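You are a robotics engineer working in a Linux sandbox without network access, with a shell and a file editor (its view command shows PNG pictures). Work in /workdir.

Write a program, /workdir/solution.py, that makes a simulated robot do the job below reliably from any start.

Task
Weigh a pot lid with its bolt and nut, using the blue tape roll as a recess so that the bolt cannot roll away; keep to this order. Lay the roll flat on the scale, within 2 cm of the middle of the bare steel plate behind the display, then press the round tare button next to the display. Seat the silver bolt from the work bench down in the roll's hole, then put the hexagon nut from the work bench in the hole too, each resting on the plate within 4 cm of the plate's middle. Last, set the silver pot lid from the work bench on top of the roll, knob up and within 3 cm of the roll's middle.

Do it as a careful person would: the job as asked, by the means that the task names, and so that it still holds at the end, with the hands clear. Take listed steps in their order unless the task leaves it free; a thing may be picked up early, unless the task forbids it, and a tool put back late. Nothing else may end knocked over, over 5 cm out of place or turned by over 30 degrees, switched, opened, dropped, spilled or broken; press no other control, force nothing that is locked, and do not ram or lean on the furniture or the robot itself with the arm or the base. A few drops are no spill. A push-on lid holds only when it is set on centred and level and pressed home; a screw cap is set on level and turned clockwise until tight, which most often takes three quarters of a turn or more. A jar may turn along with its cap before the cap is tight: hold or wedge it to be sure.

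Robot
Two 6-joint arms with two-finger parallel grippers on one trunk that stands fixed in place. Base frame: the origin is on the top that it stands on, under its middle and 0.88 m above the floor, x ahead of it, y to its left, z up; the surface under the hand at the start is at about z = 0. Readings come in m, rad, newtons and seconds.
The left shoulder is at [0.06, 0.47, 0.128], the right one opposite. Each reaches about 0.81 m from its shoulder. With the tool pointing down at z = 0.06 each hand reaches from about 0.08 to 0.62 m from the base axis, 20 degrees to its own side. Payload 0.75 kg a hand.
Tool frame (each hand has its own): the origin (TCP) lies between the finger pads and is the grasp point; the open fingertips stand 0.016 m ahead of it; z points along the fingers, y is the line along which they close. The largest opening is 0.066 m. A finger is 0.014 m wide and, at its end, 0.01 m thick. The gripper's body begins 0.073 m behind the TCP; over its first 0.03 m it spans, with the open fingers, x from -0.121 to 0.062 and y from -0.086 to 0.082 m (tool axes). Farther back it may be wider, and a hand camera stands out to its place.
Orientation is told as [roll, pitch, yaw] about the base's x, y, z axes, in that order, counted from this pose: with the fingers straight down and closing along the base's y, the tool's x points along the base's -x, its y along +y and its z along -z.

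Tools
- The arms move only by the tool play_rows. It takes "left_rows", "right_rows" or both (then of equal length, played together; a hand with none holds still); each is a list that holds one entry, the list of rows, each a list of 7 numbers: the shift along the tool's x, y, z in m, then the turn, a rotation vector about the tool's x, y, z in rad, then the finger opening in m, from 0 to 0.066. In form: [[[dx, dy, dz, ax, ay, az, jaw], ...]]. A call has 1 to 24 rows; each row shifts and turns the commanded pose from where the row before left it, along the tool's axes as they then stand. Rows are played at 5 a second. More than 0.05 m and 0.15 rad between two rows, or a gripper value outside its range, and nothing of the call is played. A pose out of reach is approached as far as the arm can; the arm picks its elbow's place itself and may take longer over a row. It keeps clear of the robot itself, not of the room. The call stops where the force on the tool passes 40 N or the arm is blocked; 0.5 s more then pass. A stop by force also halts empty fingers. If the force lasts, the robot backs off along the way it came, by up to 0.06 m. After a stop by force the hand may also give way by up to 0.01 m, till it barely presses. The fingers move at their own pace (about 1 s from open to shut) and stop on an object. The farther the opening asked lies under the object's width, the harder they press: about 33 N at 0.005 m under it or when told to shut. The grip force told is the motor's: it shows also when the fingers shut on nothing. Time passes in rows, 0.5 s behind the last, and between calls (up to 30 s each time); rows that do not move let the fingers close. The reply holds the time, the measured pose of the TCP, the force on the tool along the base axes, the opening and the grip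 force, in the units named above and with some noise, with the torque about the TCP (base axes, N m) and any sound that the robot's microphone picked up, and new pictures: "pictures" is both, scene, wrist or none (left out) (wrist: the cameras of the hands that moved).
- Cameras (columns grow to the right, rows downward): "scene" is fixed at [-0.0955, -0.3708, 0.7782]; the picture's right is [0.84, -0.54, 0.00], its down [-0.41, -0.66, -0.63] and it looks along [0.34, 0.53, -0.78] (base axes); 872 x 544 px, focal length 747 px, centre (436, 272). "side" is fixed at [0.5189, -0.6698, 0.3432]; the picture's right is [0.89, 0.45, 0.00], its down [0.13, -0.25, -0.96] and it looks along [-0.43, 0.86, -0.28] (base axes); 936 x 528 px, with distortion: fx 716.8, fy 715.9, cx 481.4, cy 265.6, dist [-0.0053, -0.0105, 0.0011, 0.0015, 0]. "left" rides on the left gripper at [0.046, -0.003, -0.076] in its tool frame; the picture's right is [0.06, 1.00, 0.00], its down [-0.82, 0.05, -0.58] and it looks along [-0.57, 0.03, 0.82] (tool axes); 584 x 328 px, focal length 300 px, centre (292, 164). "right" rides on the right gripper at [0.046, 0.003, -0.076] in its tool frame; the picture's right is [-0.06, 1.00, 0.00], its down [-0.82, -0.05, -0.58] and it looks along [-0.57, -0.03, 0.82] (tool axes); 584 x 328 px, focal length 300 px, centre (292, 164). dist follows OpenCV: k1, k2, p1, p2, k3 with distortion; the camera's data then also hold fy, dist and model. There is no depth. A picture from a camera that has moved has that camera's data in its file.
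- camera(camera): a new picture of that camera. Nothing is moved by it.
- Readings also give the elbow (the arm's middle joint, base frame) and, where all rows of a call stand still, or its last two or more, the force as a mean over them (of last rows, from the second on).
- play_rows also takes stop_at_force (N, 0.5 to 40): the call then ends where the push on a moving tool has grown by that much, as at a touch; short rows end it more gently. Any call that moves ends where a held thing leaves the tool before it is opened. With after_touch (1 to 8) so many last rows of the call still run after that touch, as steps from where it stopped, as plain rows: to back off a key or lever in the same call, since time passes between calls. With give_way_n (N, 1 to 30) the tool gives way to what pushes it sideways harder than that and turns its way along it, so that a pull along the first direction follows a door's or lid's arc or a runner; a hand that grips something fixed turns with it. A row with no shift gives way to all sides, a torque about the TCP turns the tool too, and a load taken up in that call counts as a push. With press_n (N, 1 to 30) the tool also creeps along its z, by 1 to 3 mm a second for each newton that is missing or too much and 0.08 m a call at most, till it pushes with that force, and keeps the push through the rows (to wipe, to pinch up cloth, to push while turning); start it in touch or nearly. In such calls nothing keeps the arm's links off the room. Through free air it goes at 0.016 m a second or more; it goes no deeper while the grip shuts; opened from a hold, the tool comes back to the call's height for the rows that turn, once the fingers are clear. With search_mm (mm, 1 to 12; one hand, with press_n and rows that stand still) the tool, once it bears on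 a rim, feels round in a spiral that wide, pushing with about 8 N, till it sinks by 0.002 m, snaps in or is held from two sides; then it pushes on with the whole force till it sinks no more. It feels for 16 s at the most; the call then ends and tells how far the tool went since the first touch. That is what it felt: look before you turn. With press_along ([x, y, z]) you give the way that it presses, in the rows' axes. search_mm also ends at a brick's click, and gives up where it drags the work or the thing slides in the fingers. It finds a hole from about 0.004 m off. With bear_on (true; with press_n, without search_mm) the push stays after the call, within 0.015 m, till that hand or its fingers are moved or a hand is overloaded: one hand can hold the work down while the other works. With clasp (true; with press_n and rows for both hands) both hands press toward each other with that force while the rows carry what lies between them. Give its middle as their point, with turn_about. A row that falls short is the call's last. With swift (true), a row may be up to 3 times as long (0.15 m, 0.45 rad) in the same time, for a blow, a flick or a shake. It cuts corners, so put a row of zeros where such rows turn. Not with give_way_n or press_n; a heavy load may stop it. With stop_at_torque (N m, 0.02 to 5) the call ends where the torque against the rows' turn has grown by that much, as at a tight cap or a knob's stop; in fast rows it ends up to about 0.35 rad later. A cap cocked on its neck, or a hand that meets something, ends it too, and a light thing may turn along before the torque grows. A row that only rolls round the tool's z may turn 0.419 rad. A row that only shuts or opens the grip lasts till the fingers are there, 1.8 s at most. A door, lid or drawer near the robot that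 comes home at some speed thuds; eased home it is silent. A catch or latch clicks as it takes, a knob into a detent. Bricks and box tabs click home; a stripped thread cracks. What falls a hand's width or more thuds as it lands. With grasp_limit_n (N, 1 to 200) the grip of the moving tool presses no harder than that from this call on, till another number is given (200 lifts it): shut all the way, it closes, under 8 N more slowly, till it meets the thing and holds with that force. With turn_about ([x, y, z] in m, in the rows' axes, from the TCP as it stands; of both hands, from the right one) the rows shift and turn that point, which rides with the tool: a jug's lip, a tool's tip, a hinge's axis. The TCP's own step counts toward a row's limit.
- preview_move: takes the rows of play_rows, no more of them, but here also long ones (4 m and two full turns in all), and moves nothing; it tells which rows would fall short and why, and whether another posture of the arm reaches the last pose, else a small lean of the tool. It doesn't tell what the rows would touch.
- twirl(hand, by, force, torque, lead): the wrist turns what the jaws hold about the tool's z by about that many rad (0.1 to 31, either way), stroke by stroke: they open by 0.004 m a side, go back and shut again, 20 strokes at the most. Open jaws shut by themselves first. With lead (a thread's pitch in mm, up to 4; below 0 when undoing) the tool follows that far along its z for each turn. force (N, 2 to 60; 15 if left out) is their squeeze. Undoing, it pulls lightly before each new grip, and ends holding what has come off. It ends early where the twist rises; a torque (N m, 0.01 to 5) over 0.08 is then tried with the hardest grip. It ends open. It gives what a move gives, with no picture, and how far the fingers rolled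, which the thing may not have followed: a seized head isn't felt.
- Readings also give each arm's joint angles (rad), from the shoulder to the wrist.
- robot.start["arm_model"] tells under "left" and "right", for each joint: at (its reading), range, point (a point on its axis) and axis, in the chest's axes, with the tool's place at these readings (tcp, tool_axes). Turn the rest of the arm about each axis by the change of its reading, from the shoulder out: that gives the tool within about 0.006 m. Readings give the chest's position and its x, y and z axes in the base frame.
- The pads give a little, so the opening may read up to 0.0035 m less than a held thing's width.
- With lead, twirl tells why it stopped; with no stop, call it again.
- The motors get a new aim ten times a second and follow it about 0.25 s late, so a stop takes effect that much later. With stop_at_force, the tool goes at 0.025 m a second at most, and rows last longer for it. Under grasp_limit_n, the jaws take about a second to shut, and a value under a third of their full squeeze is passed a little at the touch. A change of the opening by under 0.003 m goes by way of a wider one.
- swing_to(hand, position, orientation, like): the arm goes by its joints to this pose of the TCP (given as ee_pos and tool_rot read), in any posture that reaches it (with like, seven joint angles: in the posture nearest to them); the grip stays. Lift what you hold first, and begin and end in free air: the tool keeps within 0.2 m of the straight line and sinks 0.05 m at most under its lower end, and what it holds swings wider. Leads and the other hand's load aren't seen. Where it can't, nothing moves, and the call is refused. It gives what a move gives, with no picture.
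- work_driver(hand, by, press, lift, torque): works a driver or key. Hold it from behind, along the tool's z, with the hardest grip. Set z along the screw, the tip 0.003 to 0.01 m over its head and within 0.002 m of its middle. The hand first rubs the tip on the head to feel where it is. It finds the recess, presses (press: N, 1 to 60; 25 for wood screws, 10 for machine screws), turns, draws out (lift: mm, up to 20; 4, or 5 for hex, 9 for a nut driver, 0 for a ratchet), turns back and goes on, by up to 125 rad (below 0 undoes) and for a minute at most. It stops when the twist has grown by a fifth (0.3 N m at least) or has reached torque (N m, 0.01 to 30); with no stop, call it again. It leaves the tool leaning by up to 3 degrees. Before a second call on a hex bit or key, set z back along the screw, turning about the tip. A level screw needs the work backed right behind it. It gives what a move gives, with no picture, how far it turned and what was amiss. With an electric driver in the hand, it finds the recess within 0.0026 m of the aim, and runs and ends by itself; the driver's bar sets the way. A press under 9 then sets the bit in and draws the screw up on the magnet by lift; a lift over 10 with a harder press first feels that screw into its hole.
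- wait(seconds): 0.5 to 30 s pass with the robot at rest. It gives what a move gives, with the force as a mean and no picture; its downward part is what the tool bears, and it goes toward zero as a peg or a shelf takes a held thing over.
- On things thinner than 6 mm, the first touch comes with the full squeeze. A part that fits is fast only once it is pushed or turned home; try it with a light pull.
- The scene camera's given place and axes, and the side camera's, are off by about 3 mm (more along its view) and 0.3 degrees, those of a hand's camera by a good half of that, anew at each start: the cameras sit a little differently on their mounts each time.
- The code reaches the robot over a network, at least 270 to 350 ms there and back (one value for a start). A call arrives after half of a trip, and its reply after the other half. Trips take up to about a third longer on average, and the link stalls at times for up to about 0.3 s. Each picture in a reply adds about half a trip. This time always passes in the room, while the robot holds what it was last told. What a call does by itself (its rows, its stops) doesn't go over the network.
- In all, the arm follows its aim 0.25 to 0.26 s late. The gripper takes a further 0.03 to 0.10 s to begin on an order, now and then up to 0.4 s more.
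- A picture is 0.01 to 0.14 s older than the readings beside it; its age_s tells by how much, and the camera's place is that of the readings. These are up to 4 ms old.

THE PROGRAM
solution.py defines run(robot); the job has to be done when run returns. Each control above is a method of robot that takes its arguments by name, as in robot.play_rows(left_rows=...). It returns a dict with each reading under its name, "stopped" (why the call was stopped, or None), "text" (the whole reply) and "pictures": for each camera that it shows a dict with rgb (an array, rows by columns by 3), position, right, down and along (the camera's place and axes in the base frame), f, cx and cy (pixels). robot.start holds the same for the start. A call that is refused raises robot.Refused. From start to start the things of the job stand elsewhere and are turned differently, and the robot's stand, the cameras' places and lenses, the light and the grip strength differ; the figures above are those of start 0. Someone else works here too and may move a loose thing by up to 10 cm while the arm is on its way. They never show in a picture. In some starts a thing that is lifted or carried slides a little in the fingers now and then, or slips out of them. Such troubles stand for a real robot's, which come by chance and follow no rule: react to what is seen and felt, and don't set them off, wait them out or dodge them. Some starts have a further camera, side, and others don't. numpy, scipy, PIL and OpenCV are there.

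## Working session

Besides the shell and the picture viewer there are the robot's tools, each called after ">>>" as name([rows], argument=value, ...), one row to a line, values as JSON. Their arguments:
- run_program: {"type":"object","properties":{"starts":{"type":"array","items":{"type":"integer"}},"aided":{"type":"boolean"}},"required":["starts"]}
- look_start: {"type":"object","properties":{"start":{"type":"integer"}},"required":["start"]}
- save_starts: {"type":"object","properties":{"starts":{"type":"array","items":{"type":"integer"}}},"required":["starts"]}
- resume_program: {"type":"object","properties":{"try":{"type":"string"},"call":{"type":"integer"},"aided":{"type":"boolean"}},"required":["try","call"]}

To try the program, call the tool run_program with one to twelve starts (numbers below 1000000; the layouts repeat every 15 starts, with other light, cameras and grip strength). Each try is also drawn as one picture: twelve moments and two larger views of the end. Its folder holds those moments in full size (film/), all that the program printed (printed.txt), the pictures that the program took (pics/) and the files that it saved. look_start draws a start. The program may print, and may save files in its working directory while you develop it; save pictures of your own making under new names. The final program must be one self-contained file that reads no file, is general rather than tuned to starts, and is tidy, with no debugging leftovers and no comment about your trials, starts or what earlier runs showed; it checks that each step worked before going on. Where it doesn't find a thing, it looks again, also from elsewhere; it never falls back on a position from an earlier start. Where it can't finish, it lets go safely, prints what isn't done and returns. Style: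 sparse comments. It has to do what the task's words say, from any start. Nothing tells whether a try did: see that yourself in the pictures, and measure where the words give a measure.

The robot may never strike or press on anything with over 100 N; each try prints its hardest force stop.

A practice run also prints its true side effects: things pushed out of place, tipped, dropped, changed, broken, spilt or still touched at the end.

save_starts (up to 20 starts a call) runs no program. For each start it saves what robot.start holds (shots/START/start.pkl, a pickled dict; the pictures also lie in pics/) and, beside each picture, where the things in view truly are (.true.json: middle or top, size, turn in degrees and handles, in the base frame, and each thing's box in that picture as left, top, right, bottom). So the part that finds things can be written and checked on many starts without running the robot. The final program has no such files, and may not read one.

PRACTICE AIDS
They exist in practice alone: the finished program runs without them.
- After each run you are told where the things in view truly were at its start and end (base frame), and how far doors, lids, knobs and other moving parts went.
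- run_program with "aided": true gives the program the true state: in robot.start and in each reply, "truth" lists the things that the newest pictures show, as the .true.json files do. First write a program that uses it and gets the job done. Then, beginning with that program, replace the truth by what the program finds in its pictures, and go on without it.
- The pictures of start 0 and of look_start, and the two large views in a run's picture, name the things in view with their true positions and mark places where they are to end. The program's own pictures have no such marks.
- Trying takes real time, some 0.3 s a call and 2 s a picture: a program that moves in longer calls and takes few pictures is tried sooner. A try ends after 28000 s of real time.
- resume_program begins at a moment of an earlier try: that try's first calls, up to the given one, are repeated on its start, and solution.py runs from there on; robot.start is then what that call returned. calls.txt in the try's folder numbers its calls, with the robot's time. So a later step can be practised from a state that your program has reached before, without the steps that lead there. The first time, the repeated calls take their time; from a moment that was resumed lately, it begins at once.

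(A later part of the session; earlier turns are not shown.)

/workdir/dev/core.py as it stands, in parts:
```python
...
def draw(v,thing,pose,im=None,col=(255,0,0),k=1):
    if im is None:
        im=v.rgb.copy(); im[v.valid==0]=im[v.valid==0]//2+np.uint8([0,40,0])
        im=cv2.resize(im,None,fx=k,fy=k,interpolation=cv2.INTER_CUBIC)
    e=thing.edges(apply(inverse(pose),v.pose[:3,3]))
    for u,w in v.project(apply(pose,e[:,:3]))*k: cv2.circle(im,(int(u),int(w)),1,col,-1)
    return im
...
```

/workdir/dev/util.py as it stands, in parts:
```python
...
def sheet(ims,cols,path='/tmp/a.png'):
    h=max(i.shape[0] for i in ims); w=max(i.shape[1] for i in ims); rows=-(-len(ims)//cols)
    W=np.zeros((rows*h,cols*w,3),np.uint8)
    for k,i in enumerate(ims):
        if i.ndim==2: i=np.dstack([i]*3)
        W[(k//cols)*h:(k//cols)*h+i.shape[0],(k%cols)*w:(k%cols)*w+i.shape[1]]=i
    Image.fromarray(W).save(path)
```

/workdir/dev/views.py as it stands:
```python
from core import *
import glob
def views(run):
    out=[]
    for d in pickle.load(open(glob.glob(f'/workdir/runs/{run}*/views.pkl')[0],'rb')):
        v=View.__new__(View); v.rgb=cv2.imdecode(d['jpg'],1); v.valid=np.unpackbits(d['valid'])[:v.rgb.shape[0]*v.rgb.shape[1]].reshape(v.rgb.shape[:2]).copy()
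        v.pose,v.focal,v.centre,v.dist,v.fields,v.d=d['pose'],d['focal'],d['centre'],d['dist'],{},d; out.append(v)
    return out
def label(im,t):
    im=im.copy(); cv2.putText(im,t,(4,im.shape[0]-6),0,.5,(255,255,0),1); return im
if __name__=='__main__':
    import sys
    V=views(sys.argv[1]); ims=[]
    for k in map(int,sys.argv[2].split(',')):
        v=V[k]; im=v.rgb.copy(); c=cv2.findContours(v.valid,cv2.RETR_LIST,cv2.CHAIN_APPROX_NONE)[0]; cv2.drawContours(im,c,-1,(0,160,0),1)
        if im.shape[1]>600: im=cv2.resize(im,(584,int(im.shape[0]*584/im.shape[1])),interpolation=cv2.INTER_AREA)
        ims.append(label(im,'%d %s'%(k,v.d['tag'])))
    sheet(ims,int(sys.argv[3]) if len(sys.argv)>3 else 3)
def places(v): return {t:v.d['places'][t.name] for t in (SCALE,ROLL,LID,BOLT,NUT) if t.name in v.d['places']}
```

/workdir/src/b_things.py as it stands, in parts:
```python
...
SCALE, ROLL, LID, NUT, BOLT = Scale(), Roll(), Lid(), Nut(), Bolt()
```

>>> run_program(starts=[1,2,3,4], aided=true)

```text
start 1: the program ran to its end; ended at 229 s after 118 calls; force stops 0; side effects: none; picture: runs/006_start1/film.png
truly, at the start (base frame, m): masking tape middle [0.332, -0.29, 0.013], turned -119.0 degrees; kitchen scale pan top [0.323, -0.081, 0.018], turned -90.0 degrees; kitchen scale tare button middle [0.219, -0.136, 0.019], slid to -0.0 (shut 0.0, open 0.002); bolt middle [0.182, -0.258, 0.009], turned 148.0 degrees; nut middle [0.208, 0.027, 0.004], turned 74.0 degrees; metal lid middle [0.35, 0.12, 0.031], turned -90.0 degrees; kitchen scale middle [0.305, -0.081, 0.009], turned -90.0 degrees; copper drum middle [0.588, -0.239, 0.072], turned -70.0 degrees; sanding block middle [0.27, 0.27, 0.015], turned -10.0 degrees; copper drum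 middle [0.62, -0.558, 0.072], turned -20.0 degrees; hand brush middle [0.4, 0.37, 0.039], turned -87.0 degrees
truly, at the end (base frame, m): masking tape middle [0.321, -0.173, 0.029], turned -126.0 degrees; kitchen scale pan top [0.323, -0.081, 0.018], turned -90.0 degrees; kitchen scale tare button middle [0.219, -0.136, 0.019], slid to -0.0 (shut 0.0, open 0.002); bolt middle [0.182, -0.258, 0.009], turned 148.0 degrees; nut middle [0.208, 0.027, 0.004], turned 74.0 degrees; metal lid middle [0.35, 0.12, 0.031], turned -90.0 degrees; degreaser bottle trigger middle [0.375, 0.609, 0.18], turned to -0.0 degrees (shut 0.0, open 20.0); polish tin middle [0.265, 0.42, 0.014], turned -80.0 degrees; degreaser bottle middle [0.385, 0.58, 0.112], turned -70.0 degrees; hand brush middle [0.4, 0.37, 0.039], turned -87.0 degrees; sanding block middle [0.27, 0.27, 0.015], turned -10.0 degrees; index card middle [0.25, 0.6, 0.001], turned -86.0 degrees; ink pad middle [0.143, 0.625, 0.008], turned 0.0 degrees; pot handle middle [0.046, 0.653, 0.008], turned -81.0 degrees; copper drum middle [0.6, 0.39, 0.072], turned -90.0 degrees; pot handle middle [-0.018, 0.649, 0.008], turned -90.0 degrees
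truly, parts that move: kitchen scale tare button slides from 0 (shut) to 2 (open) mm: -0 at the start, -0 to -0 on the way, -0 at the end; degreaser bottle trigger turns from 0 (shut) to 20 (open) degrees: -0 at the start, -0 to -0 on the way, -0 at the end
true [321.0 -173.0 -7.0 y-126 t0] t18
89   lower [272.8 -169.0 40.6 y74 lean17] (0.03 0.015 0.006) -> False err [ 1.6  1.3 20.7]
89 pick roll !! the fingers met something
roll: the fingers met something
94 follow V22 scale -> True [300.6 -85.1 0.5 y-0 t0] M([300.6 -85.1 0.5 y-0 t0] s0.68 v0.67 l1.00) true [305.0 -81.0 0.0 y0 t0] t0
94 follow V22 lid -> True [346.9 117.3 3.5 y-0 t0] M([346.9 117.3 3.5 y-0 t0] s0.75 v0.26 l1.00) true [350.0 120.0 0.0 y-90 t0] t0
94 search V22 roll -> (M([316.9 -173.5 17.6 y0 t17] s0.93 v1.00 l1.00)) true [321.0 -173.0 -7.0 y-126 t0] t18
94 in_place roll -> False true [321.0 -173.0 -7.0 y-126 t0] t18
94 plan roll -> (0.2706 right [-45.4 12.2 21.0 y75 lean0]) true [321.0 -173.0 -7.0 y-126 t0] t18
97 follow V23 roll -> True [317.9 -174.5 17.2 y0 t17] M([317.9 -174.5 17.2 y0 t17] s0.91 v0.46 l1.00) true [321.0 -173.0 -7.0 y-126 t0] t18
100   lower [272.5 -169.0 40.8 y74 lean17] (0.03 0.015 0.006) -> False err [ 1.3  1.2 21.5]
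100 pick roll !! the fingers met something
roll: the fingers met something
105 follow V24 scale -> True [300.5 -85.1 0.4 y-0 t0] M([300.5 -85.1 0.4 y-0 t0] s0.69 v0.69 l1.00) true [305.0 -81.0 0.0 y0 t0] t0
105 follow V24 lid -> True [346.5 116.9 3.4 y-0 t1] M([346.5 116.9 3.4 y-0 t1] s0.76 v0.26 l1.00) true [350.0 120.0 0.0 y-90 t0] t0
105 search V24 roll -> (M([316.9 -173.6 17.4 y-0 t17] s0.93 v1.00 l1.00)) true [321.0 -173.0 -7.0 y-126 t0] t18
105 in_place roll -> False true [321.0 -173.0 -7.0 y-126 t0] t18
105 plan roll -> (0.2709 right [-45.4 12.2 21.0 y75 lean0]) true [321.0 -173.0 -7.0 y-126 t0] t18
108 follow V25 roll -> True [318.2 -174.3 16.8 y-0 t17] M([318.2 -174.3 16.8 y-0 t17] s0.91 v0.43 l1.00) true [321.0 -173.0 -7.0 y-126 t0] t18
111   lower [272.8 -168.8 40.4 y74 lean17] (0.03 0.015 0.006) -> False err [ 1.5  1.8 21.2]
111 pick roll !! the fingers met something
roll: the fingers met something
116 follow V26 scale -> True [300.7 -85.0 0.4 y-0 t0] M([300.7 -85.0 0.4 y-0 t0] s0.69 v0.67 l1.00) true [305.0 -81.0 0.0 y0 t0] t0
116 follow V26 lid -> True [346.8 116.9 3.6 y-0 t1] M([346.8 116.9 3.6 y-0 t1] s0.75 v0.26 l1.00) true [350.0 120.0 0.0 y-90 t0] t0
116 search V26 roll -> (M([317.0 -173.5 17.5 y0 t17] s0.92 v1.00 l1.00)) true [321.0 -173.0 -7.0 y-126 t0] t18
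116 in_place roll -> False true [321.0 -173.0 -7.0 y-126 t0] t18
Stopped: the roll could not be put in its place. Not done: roll on the scale, tare, bolt in the roll, nut in the roll, lid on the roll.
END calls 118 time 229 real 301

start 2: the program ran to its end; ended at 275 s after 148 calls; force stops 0; side effects: none; picture: runs/006_start2/film.png
truly, at the start (base frame, m): masking tape middle [0.311, -0.214, 0.013], turned -94.0 degrees; kitchen scale pan top [0.323, -0.031, 0.018], turned -90.0 degrees; kitchen scale tare button middle [0.219, -0.086, 0.019], slid to -0.0 (shut 0.0, open 0.002); bolt middle [0.191, -0.207, 0.009], turned -44.0 degrees; nut middle [0.24, 0.094, 0.004], turned 171.0 degrees; metal lid middle [0.35, 0.17, 0.031], turned -90.0 degrees; kitchen scale middle [0.305, -0.031, 0.009], turned -90.0 degrees; sanding block middle [0.27, 0.32, 0.015], turned -10.0 degrees; hand brush middle [0.4, 0.42, 0.039], turned -87.0 degrees; copper drum middle [0.588, -0.189, 0.072], turned -70.0 degrees; copper drum middle [0.62, -0.508, 0.072], turned -20.0 degrees
truly, at the end (base frame, m): masking tape middle [0.319, -0.033, 0.031], turned -79.0 degrees; kitchen scale pan top [0.323, -0.031, 0.018], turned -90.0 degrees; kitchen scale tare button middle [0.219, -0.086, 0.019], slid to -0.0 (shut 0.0, open 0.002); bolt middle [0.312, -0.026, 0.027], turned -154.0 degrees; nut middle [0.324, -0.05, 0.022], turned 165.0 degrees; metal lid middle [0.317, -0.034, 0.058], turned -89.0 degrees; polish tin middle [0.265, 0.47, 0.014], turned -80.0 degrees; sanding block middle [0.27, 0.32, 0.015], turned -10.0 degrees; hand brush middle [0.4, 0.42, 0.039], turned -87.0 degrees; degreaser bottle trigger middle [0.375, 0.659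, 0.18], turned to -0.0 degrees (shut 0.0, open 20.0); degreaser bottle middle [0.385, 0.63, 0.112], turned -70.0 degrees; index card middle [0.25, 0.65, 0.001], turned -86.0 degrees; ink pad middle [0.143, 0.675, 0.008], turned 0.0 degrees; copper drum middle [0.6, 0.44, 0.072], turned -90.0 degrees; pot handle middle [0.046, 0.703, 0.008], turned -81.0 degrees; copper drum middle [0.62, -0.508, 0.072], turned -20.0 degrees
truly, parts that move: kitchen scale tare button slides from 0 (shut) to 2 (open) mm: -0 at the start, -0 to 2 on the way, -0 at the end; degreaser bottle trigger turns from 0 (shut) to 20 (open) degrees: -0 at the start, -0 to -0 on the way, -0 at the end
 0.  -0.1  4.8]
115   touch 0.014 0.0025 -> True at [329.3 -45.9 36.0 y-75 lean16] o15.5
115 set_down left nut [328.5 -44.6 36.1 y-75 lean16] -> True true [324.0 -50.0 18.0 y165 t0] t0
116 in_hand V24 left nut [2.8 4.8 18.1 y-120 lean16] -> [2.2 5.1 18.6 y-121 lean14] mid in tool [ 1.7 -6.2 14.1] o15.5 true [324.0 -50.0 18.0 y165 t0] t0
118 place left nut [2.8 4.8 18.1 y-120 lean16] -> None true [324.0 -50.0 18.0 y165 t0] t0
121 follow V25 scale -> True [309.8 -33.1 0.3 y1 t0] M([309.8 -33.1 0.3 y1 t0] s0.78 v0.42 l1.00) true [305.0 -31.0 0.0 y0 t0] t0
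121 follow V25 roll -> True [325.0 -35.7 17.8 y-0 t0] M([325.0 -35.7 17.8 y-0 t0] s0.94 v0.85 l1.00) true [319.0 -33.0 18.0 y-79 t0] t0
121 search V25 nut -> (M([329.5 -51.4 19.3 y44 t0] s0.88 v1.00 l0.80) M([295.1 -29.5 17.5 y3 t0] s0.42 v1.00 l0.70)) true [324.0 -50.0 18.0 y165 t0] t0
121 in_place nut -> True true [324.0 -50.0 18.0 y165 t0] t0
123 search V26 lid -> (M([353.8 167.1 3.8 y0 t0] s0.83 v0.80 l1.00) M([350.5 43.1 18.6 y-0 t0] s0.30 v0.44 l1.00)) true [350.0 170.0 0.0 y-90 t0] t0
123 in_place lid -> False true [350.0 170.0 0.0 y-90 t0] t0
123 plan lid -> (0.7771 left [0.0 4.4 56.8 y-90 lean16]) true [350.0 170.0 0.0 y-90 t0] t0
126 follow V27 lid -> True [355.3 166.8 3.6 y0 t1] M([355.3 166.8 3.6 y0 t1] s0.70 v0.61 l1.00) true [350.0 170.0 0.0 y-90 t0] t0
130   lower [355.3 171.3 56.8 y-90 lean16] (0.03 0.015 0.006) -> True err [-0.1  0.9 -0.3]
131 pick lid -> (left [0.0 5.2 56.1 y-90 lean16]) true [350.0 170.0 0.0 y-90 t0] t0
135 in_hand V28 left lid [0.0 5.2 56.1 y-90 lean16] -> [0.0 5.2 56.1 y-90 lean16] mid in tool [ 5.7 -5.8 24.1] o37.4 true [320.0 -32.0 59.0 y-89 t0] t0
138   lower [325.0 -30.5 83.1 y-90 lean16] (0.034 0.022 0.013) -> True err [-1.7 -0.9  3.9]
141   touch 0.014 0.0025 -> True at [323.7 -32.4 84.2 y-90 lean16] o37.4
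141 set_down left lid [325.0 -30.5 83.1 y-90 lean16] -> True true [318.0 -34.0 29.0 y-90 t0] t0
142 in_hand V29 left lid [0.0 5.2 56.1 y-90 lean16] -> [0.0 5.2 56.1 y-90 lean16] mid in tool [ 5.2 -6.7 24.5] o37.4 true [317.0 -34.0 28.0 y-90 t0] t0
144 place left lid [0.0 5.2 56.1 y-90 lean16] -> None true [317.0 -34.0 27.0 y-89 t0] t0
147 follow V30 scale -> True [308.8 -34.3 0.5 y0 t0] M([308.8 -34.3 0.5 y0 t0] s0.62 v0.60 l1.00) true [305.0 -31.0 0.0 y0 t0] t0
147 search V30 lid -> (M([322.0 -37.3 29.5 y-0 t1] s0.73 v0.83 l1.00)) true [317.0 -34.0 27.0 y-89 t0] t0
147 in_place lid -> True true [317.0 -34.0 27.0 y-89 t0] t0
Done.
END calls 148 time 275 real 408

start 3: the program ran to its end; ended at 281 s after 149 calls; force stops 0; side effects: none; picture: runs/006_start3/film.png
truly, at the start (base frame, m): masking tape middle [0.322, -0.234, 0.013], turned 8.0 degrees; kitchen scale pan top [0.323, -0.031, 0.018], turned -90.0 degrees; kitchen scale tare button middle [0.219, -0.086, 0.019], slid to -0.0 (shut 0.0, open 0.002); bolt middle [0.193, -0.177, 0.009], turned -90.0 degrees; nut middle [0.219, 0.165, 0.004], turned -26.0 degrees; metal lid middle [0.35, 0.17, 0.031], turned -90.0 degrees; kitchen scale middle [0.305, -0.031, 0.009], turned -90.0 degrees; copper drum middle [0.62, -0.508, 0.072], turned -20.0 degrees; copper drum middle [0.588, -0.189, 0.072], turned -70.0 degrees; sanding block middle [0.27, 0.32, 0.015], turned -10.0 degrees; hand brush middle [0.4, 0.42, 0.039], turned -87.0 degrees
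truly, at the end (base frame, m): masking tape middle [0.32, -0.033, 0.031], turned 4.0 degrees; kitchen scale pan top [0.323, -0.031, 0.018], turned -90.0 degrees; kitchen scale tare button middle [0.219, -0.086, 0.019], slid to -0.0 (shut 0.0, open 0.002); bolt middle [0.316, -0.028, 0.027], turned -154.0 degrees; nut middle [0.326, -0.054, 0.022], turned -75.0 degrees; metal lid middle [0.321, -0.034, 0.058], turned -74.0 degrees; polish tin middle [0.265, 0.47, 0.014], turned -80.0 degrees; sanding block middle [0.27, 0.32, 0.015], turned -10.0 degrees; hand brush middle [0.4, 0.42, 0.039], turned -87.0 degrees; degreaser bottle middle [0.385, 0.63, 0.112], turned -70.0 degrees; index card middle [0.25, 0.65, 0.001], turned -86.0 degrees; ink pad middle [0.143, 0.675, 0.008], turned 0.0 degrees; copper drum middle [0.6, 0.44, 0.072], turned -90.0 degrees; copper drum middle [0.62, -0.508, 0.072], turned -20.0 degrees
truly, parts that move: kitchen scale tare button slides from 0 (shut) to 2 (open) mm: -0 at the start, -0 to 2 on the way, -0 at the end
r [ 0.2 -0.4  5.1]
117   touch 0.014 0.0025 -> True at [323.9 -40.0 37.9 y-75 lean16] o15.0
117 set_down left nut [323.5 -38.7 36.4 y-75 lean16] -> True true [326.0 -54.0 18.0 y-75 t0] t0
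118 in_hand V24 left nut [-2.6 4.5 18.4 y-60 lean16] -> [-3.1 4.6 20.0 y-62 lean15] mid in tool [-8.9 -1.7 19.2] o15.0 true [326.0 -54.0 18.0 y-75 t0] t0
120 place left nut [-2.6 4.5 18.4 y-60 lean16] -> None true [326.0 -54.0 18.0 y-75 t0] t0
123 follow V25 scale -> True [303.9 -24.6 -0.3 y-0 t0] M([303.9 -24.6 -0.3 y-0 t0] s0.79 v0.43 l1.00) true [305.0 -31.0 0.0 y0 t0] t0
123 follow V25 roll -> True [319.6 -26.2 17.6 y-0 t0] M([319.6 -26.2 17.6 y-0 t0] s0.95 v0.85 l1.00) true [320.0 -33.0 18.0 y4 t0] t0
123 search V25 nut -> (M([324.7 -46.2 19.9 y46 t0] s0.86 v1.00 l0.78) M([428.8 15.9 -0.3 y33 t0] s0.38 v0.84 l0.00)) true [326.0 -54.0 18.0 y-75 t0] t0
123 in_place nut -> True true [326.0 -54.0 18.0 y-75 t0] t0
125 search V26 lid -> (M([347.7 176.0 3.4 y-0 t0] s0.81 v0.82 l1.00) M([343.2 56.4 22.9 y0 t5] s0.28 v0.49 l1.00)) true [350.0 170.0 0.0 y-90 t0] t0
125 in_place lid -> False true [350.0 170.0 0.0 y-90 t0] t0
125 plan lid -> (0.6566 left [0.0 2.2 56.5 y-90 lean8]) true [350.0 170.0 0.0 y-90 t0] t0
128 follow V27 lid -> True [348.6 176.4 2.8 y-0 t0] M([348.6 176.4 2.8 y-0 t0] s0.72 v0.60 l1.00) true [350.0 170.0 0.0 y-90 t0] t0
132   lower [348.6 178.6 56.5 y-90 lean8] (0.03 0.015 0.006) -> True err [-0.1  0.8 -1.3]
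133 pick lid -> (left [0.0 2.9 54.8 y-90 lean8]) true [350.0 170.0 0.0 y-90 t0] t0
137 in_hand V28 left lid [0.0 2.9 54.8 y-90 lean8] -> [-0.7 2.5 52.1 y-90 lean7] mid in tool [-5.7 -1.3 24. ] o37.1 true [319.0 -32.0 61.0 y-75 t0] t0
140   lower [318.8 -23.4 81.8 y-75 lean8] (0.034 0.022 0.013) -> True err [-0.4  0.3  5.6]
142   touch 0.014 0.0025 -> True at [318.8 -23.6 86.4 y-75 lean8] o37.1
142 set_down left lid [318.8 -23.4 81.8 y-75 lean8] -> True true [320.0 -33.0 30.0 y-75 t0] t1
143 in_hand V29 left lid [0.0 2.9 54.8 y-90 lean8] -> [-0.5 2.8 52.5 y-90 lean7] mid in tool [-6.  -1.3 24.7] o37.1 true [320.0 -33.0 31.0 y-75 t0] t1
145 place left lid [0.0 2.9 54.8 y-90 lean8] -> None true [321.0 -34.0 27.0 y-74 t0] t0
148 follow V30 scale -> True [302.3 -24.8 0.5 y-0 t0] M([302.3 -24.8 0.5 y-0 t0] s0.68 v0.63 l1.00) true [305.0 -31.0 0.0 y0 t0] t0
148 search V30 lid -> (M([318.9 -27.7 29.4 y-0 t0] s0.67 v0.82 l1.00)) true [321.0 -34.0 27.0 y-74 t0] t0
148 in_place lid -> True true [321.0 -34.0 27.0 y-74 t0] t0
Done.
END calls 149 time 280 real 409

start 4: the program ran to its end; ended at 290 s after 153 calls; force stops 0; side effects: none; picture: runs/006_start4/film.png
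truly, at the start (base frame, m): masking tape middle [0.324, -0.296, 0.013], turned -59.0 degrees; kitchen scale pan top [0.323, -0.081, 0.018], turned -90.0 degrees; kitchen scale tare button middle [0.219, -0.136, 0.019], slid to -0.0 (shut 0.0, open 0.002); bolt middle [0.192, -0.23, 0.009], turned 3.0 degrees; nut middle [0.232, 0.14, 0.004], turned 150.0 degrees; metal lid middle [0.35, 0.12, 0.031], turned -90.0 degrees; kitchen scale middle [0.305, -0.081, 0.009], turned -90.0 degrees; sanding block middle [0.27, 0.27, 0.015], turned -10.0 degrees; hand brush middle [0.4, 0.37, 0.039], turned -87.0 degrees; copper drum middle [0.588, -0.239, 0.072], turned -70.0 degrees; copper drum middle [0.62, -0.558, 0.072], turned -20.0 degrees; polish tin middle [0.265, 0.42, 0.014], turned -80.0 degrees; copper drum middle [0.6, 0.39, 0.072], turned -90.0 degrees
truly, at the end (base frame, m): masking tape middle [0.321, -0.083, 0.031], turned -59.0 degrees; kitchen scale pan top [0.323, -0.081, 0.018], turned -90.0 degrees; kitchen scale tare button middle [0.219, -0.136, 0.019], slid to -0.0 (shut 0.0, open 0.002); bolt middle [0.319, -0.075, 0.027], turned 25.0 degrees; nut middle [0.333, -0.097, 0.022], turned 120.0 degrees; metal lid middle [0.321, -0.082, 0.058], turned -150.0 degrees; polish tin middle [0.265, 0.42, 0.014], turned -80.0 degrees; degreaser bottle middle [0.385, 0.58, 0.112], turned -70.0 degrees; hand brush middle [0.4, 0.37, 0.039], turned -87.0 degrees; sanding block middle [0.27, 0.27, 0.015], turned -10.0 degrees; index card middle [0.25, 0.6, 0.001], turned -86.0 degrees; ink pad middle [0.143, 0.625, 0.008], turned 0.0 degrees; pot handle middle [0.046, 0.653, 0.008], turned -81.0 degrees; copper drum middle [0.6, 0.39, 0.072], turned -90.0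 degrees; pot handle middle [-0.018, 0.649, 0.008], turned -90.0 degrees; rubber stamp middle [0.385, 0.73, 0.039], turned -90.0 degrees
truly, parts that move: kitchen scale tare button slides from 0 (shut) to 2 (open) mm: -0 at the start, -0 to 2 on the way, -0 at the end
6 y-60 lean24] -> True true [334.0 -97.0 19.0 y120 t0] t0
116 in_hand V24 left nut [-3.3 5.8 18.6 y-60 lean24] -> [-3.6 5.7 20.4 y-61 lean24] mid in tool [ 5.9 -8.  15.7] o15.2 true [333.0 -97.0 19.0 y120 t0] t0
118 place left nut [-3.3 5.8 18.6 y-60 lean24] -> None true [333.0 -97.0 18.0 y120 t0] t0
122 follow V25 scale -> True [313.3 -82.5 0.9 y-0 t1] M([313.3 -82.5 0.9 y-0 t1] s0.87 v0.45 l1.00) true [305.0 -81.0 0.0 y0 t0] t0
122 follow V25 roll -> True [330.4 -84.0 18.1 y0 t0] M([330.4 -84.0 18.1 y0 t0] s0.93 v0.81 l1.00) true [321.0 -83.0 18.0 y-59 t0] t0
122 follow V25 lid -> True [360.1 118.2 3.9 y-0 t0] M([360.1 118.2 3.9 y-0 t0] s0.76 v0.35 l1.00) true [350.0 120.0 0.0 y-90 t0] t0
122 search V25 nut -> (M([343.2 -98.0 18.0 y57 t0] s0.79 v1.00 l0.70) M([439.6 -31.5 0.3 y31 t0] s0.46 v1.00 l0.00)) true [333.0 -97.0 18.0 y120 t0] t0
122 in_place nut -> True true [333.0 -97.0 18.0 y120 t0] t0
127 search V26 lid -> (M([359.2 118.3 2.4 y-0 t0] s0.79 v0.84 l1.00) M([353.7 -4.8 18.7 y0 t0] s0.27 v0.51 l1.00)) true [350.0 120.0 0.0 y-90 t0] t0
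127 in_place lid -> False true [350.0 120.0 0.0 y-90 t0] t0
127 plan lid -> (1.473 left [-6.5 0.0 56.7 y0 lean24]) true [350.0 120.0 0.0 y-90 t0] t0
130 follow V27 lid -> True [360.9 119.9 1.8 y-0 t0] M([360.9 119.9 1.8 y-0 t0] s0.63 v0.60 l1.00) true [350.0 120.0 0.0 y-90 t0] t0
134   lower [354.4 119.9 56.7 y-0 lean24] (0.03 0.015 0.006) -> True err [ 0.1 -0.4  0.2]
135 pick lid -> (left [-7.0 0.0 55.2 y0 lean24]) true [350.0 121.0 0.0 y-90 t0] t0
138 in_hand V28 left lid [-7.0 0.0 55.2 y0 lean24] -> [-7.0 0.0 55.2 y0 lean24] mid in tool [10.5 -7.7 22.2] o37.4 true [320.0 -78.0 57.0 y-150 t0] t1
141   lower [326.9 -77.9 82.2 y-60 lean24] (0.034 0.022 0.013) -> True err [0.2 1.2 6.3]
146   touch 0.014 0.0025 -> True at [327.6 -79.1 82.4 y-60 lean24] o37.4
146 set_down left lid [326.9 -77.9 82.2 y-60 lean24] -> True true [321.0 -82.0 27.0 y-150 t0] t0
147 in_hand V29 left lid [-7.0 0.0 55.2 y0 lean24] -> [-7.0 0.0 55.2 y0 lean24] mid in tool [10.8 -7.2 21.8] o37.4 true [321.0 -82.0 27.0 y-150 t0] t0
149 place left lid [-7.0 0.0 55.2 y0 lean24] -> None true [321.0 -82.0 27.0 y-150 t0] t0
152 follow V30 scale -> True [313.7 -82.8 0.1 y0 t0] M([313.7 -82.8 0.1 y0 t0] s0.61 v0.66 l1.00) true [305.0 -81.0 0.0 y0 t0] t0
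152 search V30 lid -> (M([330.2 -84.1 29.3 y0 t1] s0.67 v0.83 l1.00)) true [321.0 -82.0 27.0 y-150 t0] t0
152 in_place lid -> True true [321.0 -82.0 27.0 y-150 t0] t0
Done.
END calls 153 time 290 real 418
```

```bash
cd /workdir; grep -hE "END|STOP|TEXT|!!|Stopped|Done|Error|^[a-z]+: " runs/006_*/printed.txt | cut -c1-170
```

```text
   STOP 35 stopped in row 10 (right hand): the held thing left the tool; the commanded pose is now the measured one
35 place right roll [-45.2 13.0 19.8 y75 lean0] !! it slipped out of the fingers
roll: it slipped out of the fingers
46 pick roll !! the fingers met something
roll: the fingers met something
57 pick roll !! the fingers met something
roll: the fingers met something
68 pick roll !! the fingers met something
roll: the fingers met something
78 pick roll !! the fingers met something
roll: the fingers met something
89 pick roll !! the fingers met something
roll: the fingers met something
100 pick roll !! the fingers met something
roll: the fingers met something
111 pick roll !! the fingers met something
roll: the fingers met something
Stopped: the roll could not be put in its place. Not done: roll on the scale, tare, bolt in the roll, nut in the roll, lid on the roll.
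END calls 118 time 229 real 301
Done.
END calls 148 time 275 real 408
Done.
END calls 149 time 280 real 409
Done.
END calls 153 time 290 real 418
```

```bash
cd /workdir; sed -n '/^3[0-9] /,/^47 /p' runs/006_start1/printed.txt | head -22 | cut -c1-200; grep -h "in_hand\|reads_zero" runs/006_*/printed.txt | cut -c1-190; cd dev; python3 - <<'E'
from views import *
V=views('006_start1'); ims=[]
for k in (12,13):
    v=V[k]; ims.append(draw(v,ROLL,v.d['places']['roll'] if k==13 else V[13].d['places']['roll']))
import glob
f=sorted(glob.glob('/workdir/runs/006_start1/film/*'))
for x in (f[4],f[-1]): ims.append(cv2.resize(cv2.imread(x)[...,::-1],(584,364),interpolation=cv2.INTER_AREA))
sheet(ims,2)
E
```

```text
32   lower [283.0 -282.5 21.0 y75 lean0] (0.03 0.015 0.006) -> True err [-0.8 -0.2 -1.2]
33 pick roll -> (right [-45.2 13.0 19.8 y75 lean0]) true [330.0 -290.0 0.0 y-120 t0] t0
   STOP 35 stopped in row 10 (right hand): the held thing left the tool; the commanded pose is now the measured one
35 place right roll [-45.2 13.0 19.8 y75 lean0] !! it slipped out of the fingers
roll: it slipped out of the fingers
40 follow V12 scale -> True [299.3 -86.0 0.9 y-0 t0] M([299.3 -86.0 0.9 y-0 t0] s0.79 v0.49 l1.00) true [305.0 -81.0 0.0 y0 t0] t0
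40 follow V12 lid -> True [346.9 117.3 2.1 y-0 t0] M([346.9 117.3 2.1 y-0 t0] s0.65 v0.65 l1.00) true [350.0 120.0 0.0 y-90 t0] t0
40 search V12 roll -> (M([316.8 -173.9 17.3 y0 t18] s0.86 v0.48 l1.00)) true [321.0 -173.0 -7.0 y-126 t0] t18
40 in_place roll -> False true [321.0 -173.0 -7.0 y-126 t0] t18
40 plan roll -> (0.2923 right [-45.4 12.2 21.0 y75 lean0]) true [321.0 -173.0 -7.0 y-126 t0] t18
43 follow V13 roll -> True [318.0 -174.4 17.1 y-0 t18] M([318.0 -174.4 17.1 y-0 t18] s0.92 v0.45 l1.00) true [321.0 -173.0 -7.0 y-126 t0] t18
46   lower [272.6 -169.2 40.8 y74 lean18] (0.03 0.015 0.006) -> False err [ 1.3  2.2 20.1]
46 pick roll !! the fingers met something
roll: the fingers met something
51 follow V14 scale -> True [300.2 -85.1 0.8 y-0 t0] M([300.2 -85.1 0.8 y-0 t0] s0.70 v0.67 l1.00) true [305.0 -81.0 0.0 y0 t0] t0
51 follow V14 lid -> True [347.2 118.1 3.0 y-0 t0] M([347.2 118.1 3.0 y-0 t0] s0.78 v0.26 l1.00) true [350.0 120.0 0.0 y-90 t0] t0
51 search V14 roll -> (M([316.8 -173.5 17.6 y0 t17] s0.93 v0.98 l1.00)) true [321.0 -173.0 -7.0 y-126 t0] t18
51 in_place roll -> False true [321.0 -173.0 -7.0 y-126 t0] t18
51 plan roll -> (0.2749 right [-45.4 12.2 21.0 y75 lean0]) true [321.0 -173.0 -7.0 y-126 t0] t18
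54 follow V15 roll -> True [318.1 -174.5 17.1 y0 t17] M([318.1 -174.5 17.1 y0 t17] s0.89 v0.43 l1.00) true [321.0 -173.0 -7.0 y-126 t0] t18
57   lower [272.7 -169.1 40.8 y74 lean17] (0.03 0.015 0.006) -> False err [ 1.   0.8 22.7]
57 pick roll !! the fingers met something
36 in_hand V12 right roll [-40.5 23.8 21.7 y60 lean0] -> [-40.0 24.3 22.0 y60 lean1] mid in tool [ -0.3 -40.   10.6] o17.2 true [318.0 -34.0 59.0 y-79 t0] t1
44 in_hand V13 right roll [-40.5 23.8 21.7 y60 lean0] -> [-40.1 24.4 22.3 y60 lean0] mid in tool [  0.5 -40.6   9.9] o17.2 true [319.0 -34.0 18.0 y-79 t0] t0
64 reads_zero V15 -> True
78 in_hand V18 right bolt [-0.5 -0.0 18.1 y-180 lean8] -> [-5.1 0.2 16.8 y179 lean7] mid in tool [6.7 5.3 9.9] o8.7 true [312.0 -26.0 62.0 y-154 t0] t1
86 in_hand V19 right bolt [-0.5 -0.0 18.1 y-180 lean8] -> [-3.5 0.5 17.7 y-179 lean5] mid in tool [6.6 5.1 9.4] o8.7 true [312.0 -26.0 18.0 y-154 t0] t2
107 in_hand V23 left nut [2.8 4.8 18.1 y-120 lean16] -> [2.1 5.1 18.4 y-121 lean15] mid in tool [ 2.1 -5.8 13.6] o15.5 true [323.0 -45.0 61.0 y165 t0] t1
116 in_hand V24 left nut [2.8 4.8 18.1 y-120 lean16] -> [2.2 5.1 18.6 y-121 lean14] mid in tool [ 1.7 -6.2 14.1] o15.5 true [324.0 -50.0 18.0 y165 t0] t0
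135 in_hand V28 left lid [0.0 5.2 56.1 y-90 lean16] -> [0.0 5.2 56.1 y-90 lean16] mid in tool [ 5.7 -5.8 24.1] o37.4 true [320.0 -32.0 59.0 y-89 t0] t0
142 in_hand V29 left lid [0.0 5.2 56.1 y-90 lean16] -> [0.0 5.2 56.1 y-90 lean16] mid in tool [ 5.2 -6.7 24.5] o37.4 true [317.0 -34.0 28.0 y-90 t0] t0
36 in_hand V12 right roll [-45.4 12.2 21.5 y75 lean0] -> [-45.4 12.2 21.5 y75 lean0] mid in tool [  8.1 -47.9   8.1] o16.2 true [321.0 -36.0 60.0 y5 t0] t1
45 in_hand V13 right roll [-45.4 12.2 21.5 y75 lean0] -> [-45.4 12.2 21.5 y75 lean0] mid in tool [  8.3 -48.1   8.3] o16.2 true [320.0 -33.0 18.0 y4 t0] t0
66 reads_zero V15 -> True
80 in_hand V18 right bolt [0.1 -0.0 17.1 y-180 lean8] -> [-4.6 1.8 18.3 y-179 lean6] mid in tool [ 4.8 -5.8  8.1] o8.3 true [316.0 -30.0 61.0 y-154 t0] t1
88 in_hand V19 right bolt [0.1 -0.0 17.1 y-180 lean8] -> [-1.5 1.1 16.9 y-178 lean7] mid in tool [ 4.7 -5.1  7.3] o8.4 true [316.0 -28.0 18.0 y-154 t0] t1
109 in_hand V23 left nut [-2.6 4.5 18.4 y-60 lean16] -> [-2.6 4.5 18.4 y-60 lean16] mid in tool [-8.  -1.3 19.5] o15.0 true [324.0 -53.0 59.0 y-75 t0] t2
118 in_hand V24 left nut [-2.6 4.5 18.4 y-60 lean16] -> [-3.1 4.6 20.0 y-62 lean15] mid in tool [-8.9 -1.7 19.2] o15.0 true [326.0 -54.0 18.0 y-75 t0] t0
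137 in_hand V28 left lid [0.0 2.9 54.8 y-90 lean8] -> [-0.7 2.5 52.1 y-90 lean7] mid in tool [-5.7 -1.3 24. ] o37.1 true [319.0 -32.0 61.0 y-75 t0] t0
143 in_hand V29 left lid [0.0 2.9 54.8 y-90 lean8] -> [-0.5 2.8 52.5 y-90 lean7] mid in tool [-6.  -1.3 24.7] o37.1 true [320.0 -33.0 31.0 y-75 t0] t1
36 in_hand V12 right roll [-45.5 11.7 20.9 y75 lean0] -> [-44.8 11.3 21.9 y75 lean1] mid in tool [  1.2 -35.6   8.8] o15.3 true [318.0 -81.0 61.0 y-59 t0] t0
45 in_hand V13 right roll [-45.5 11.7 20.9 y75 lean0] -> [-44.8 11.4 22.0 y75 lean1] mid in tool [  1.5 -36.5   9. ] o15.3 true [321.0 -83.0 18.0 y-59 t0] t0
65 reads_zero V15 -> True
80 in_hand V18 right bolt [-3.7 0.0 17.9 y0 lean0] -> [-3.3 -0.3 17.6 y-0 lean0] mid in tool [ 5.6  5.6 10.8] o8.3 true [315.0 -78.0 61.0 y25 t0] t1
88 in_hand V19 right bolt [-3.7 0.0 17.9 y0 lean0] -> [-3.6 -0.5 17.4 y-0 lean1] mid in tool [ 4.9  5.6 10.2] o8.3 true [319.0 -75.0 18.0 y25 t0] t1
109 in_hand V23 left nut [-3.3 5.8 18.6 y-60 lean24] -> [-3.6 6.0 20.7 y-62 lean24] mid in tool [ 6.  -8.4 16.3] o15.2 true [336.0 -100.0 59.0 y120 t0] t1
116 in_hand V24 left nut [-3.3 5.8 18.6 y-60 lean24] -> [-3.6 5.7 20.4 y-61 lean24] mid in tool [ 5.9 -8.  15.7] o15.2 true [333.0 -97.0 19.0 y120 t0] t0
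138 in_hand V28 left lid [-7.0 0.0 55.2 y0 lean24] -> [-7.0 0.0 55.2 y0 lean24] mid in tool [10.5 -7.7 22.2] o37.4 true [320.0 -78.0 57.0 y-150 t0] t1
147 in_hand V29 left lid [-7.0 0.0 55.2 y0 lean24] -> [-7.0 0.0 55.2 y0 lean24] mid in tool [10.8 -7.2 21.8] o37.4 true [321.0 -82.0 27.0 y-150 t0] t0
```

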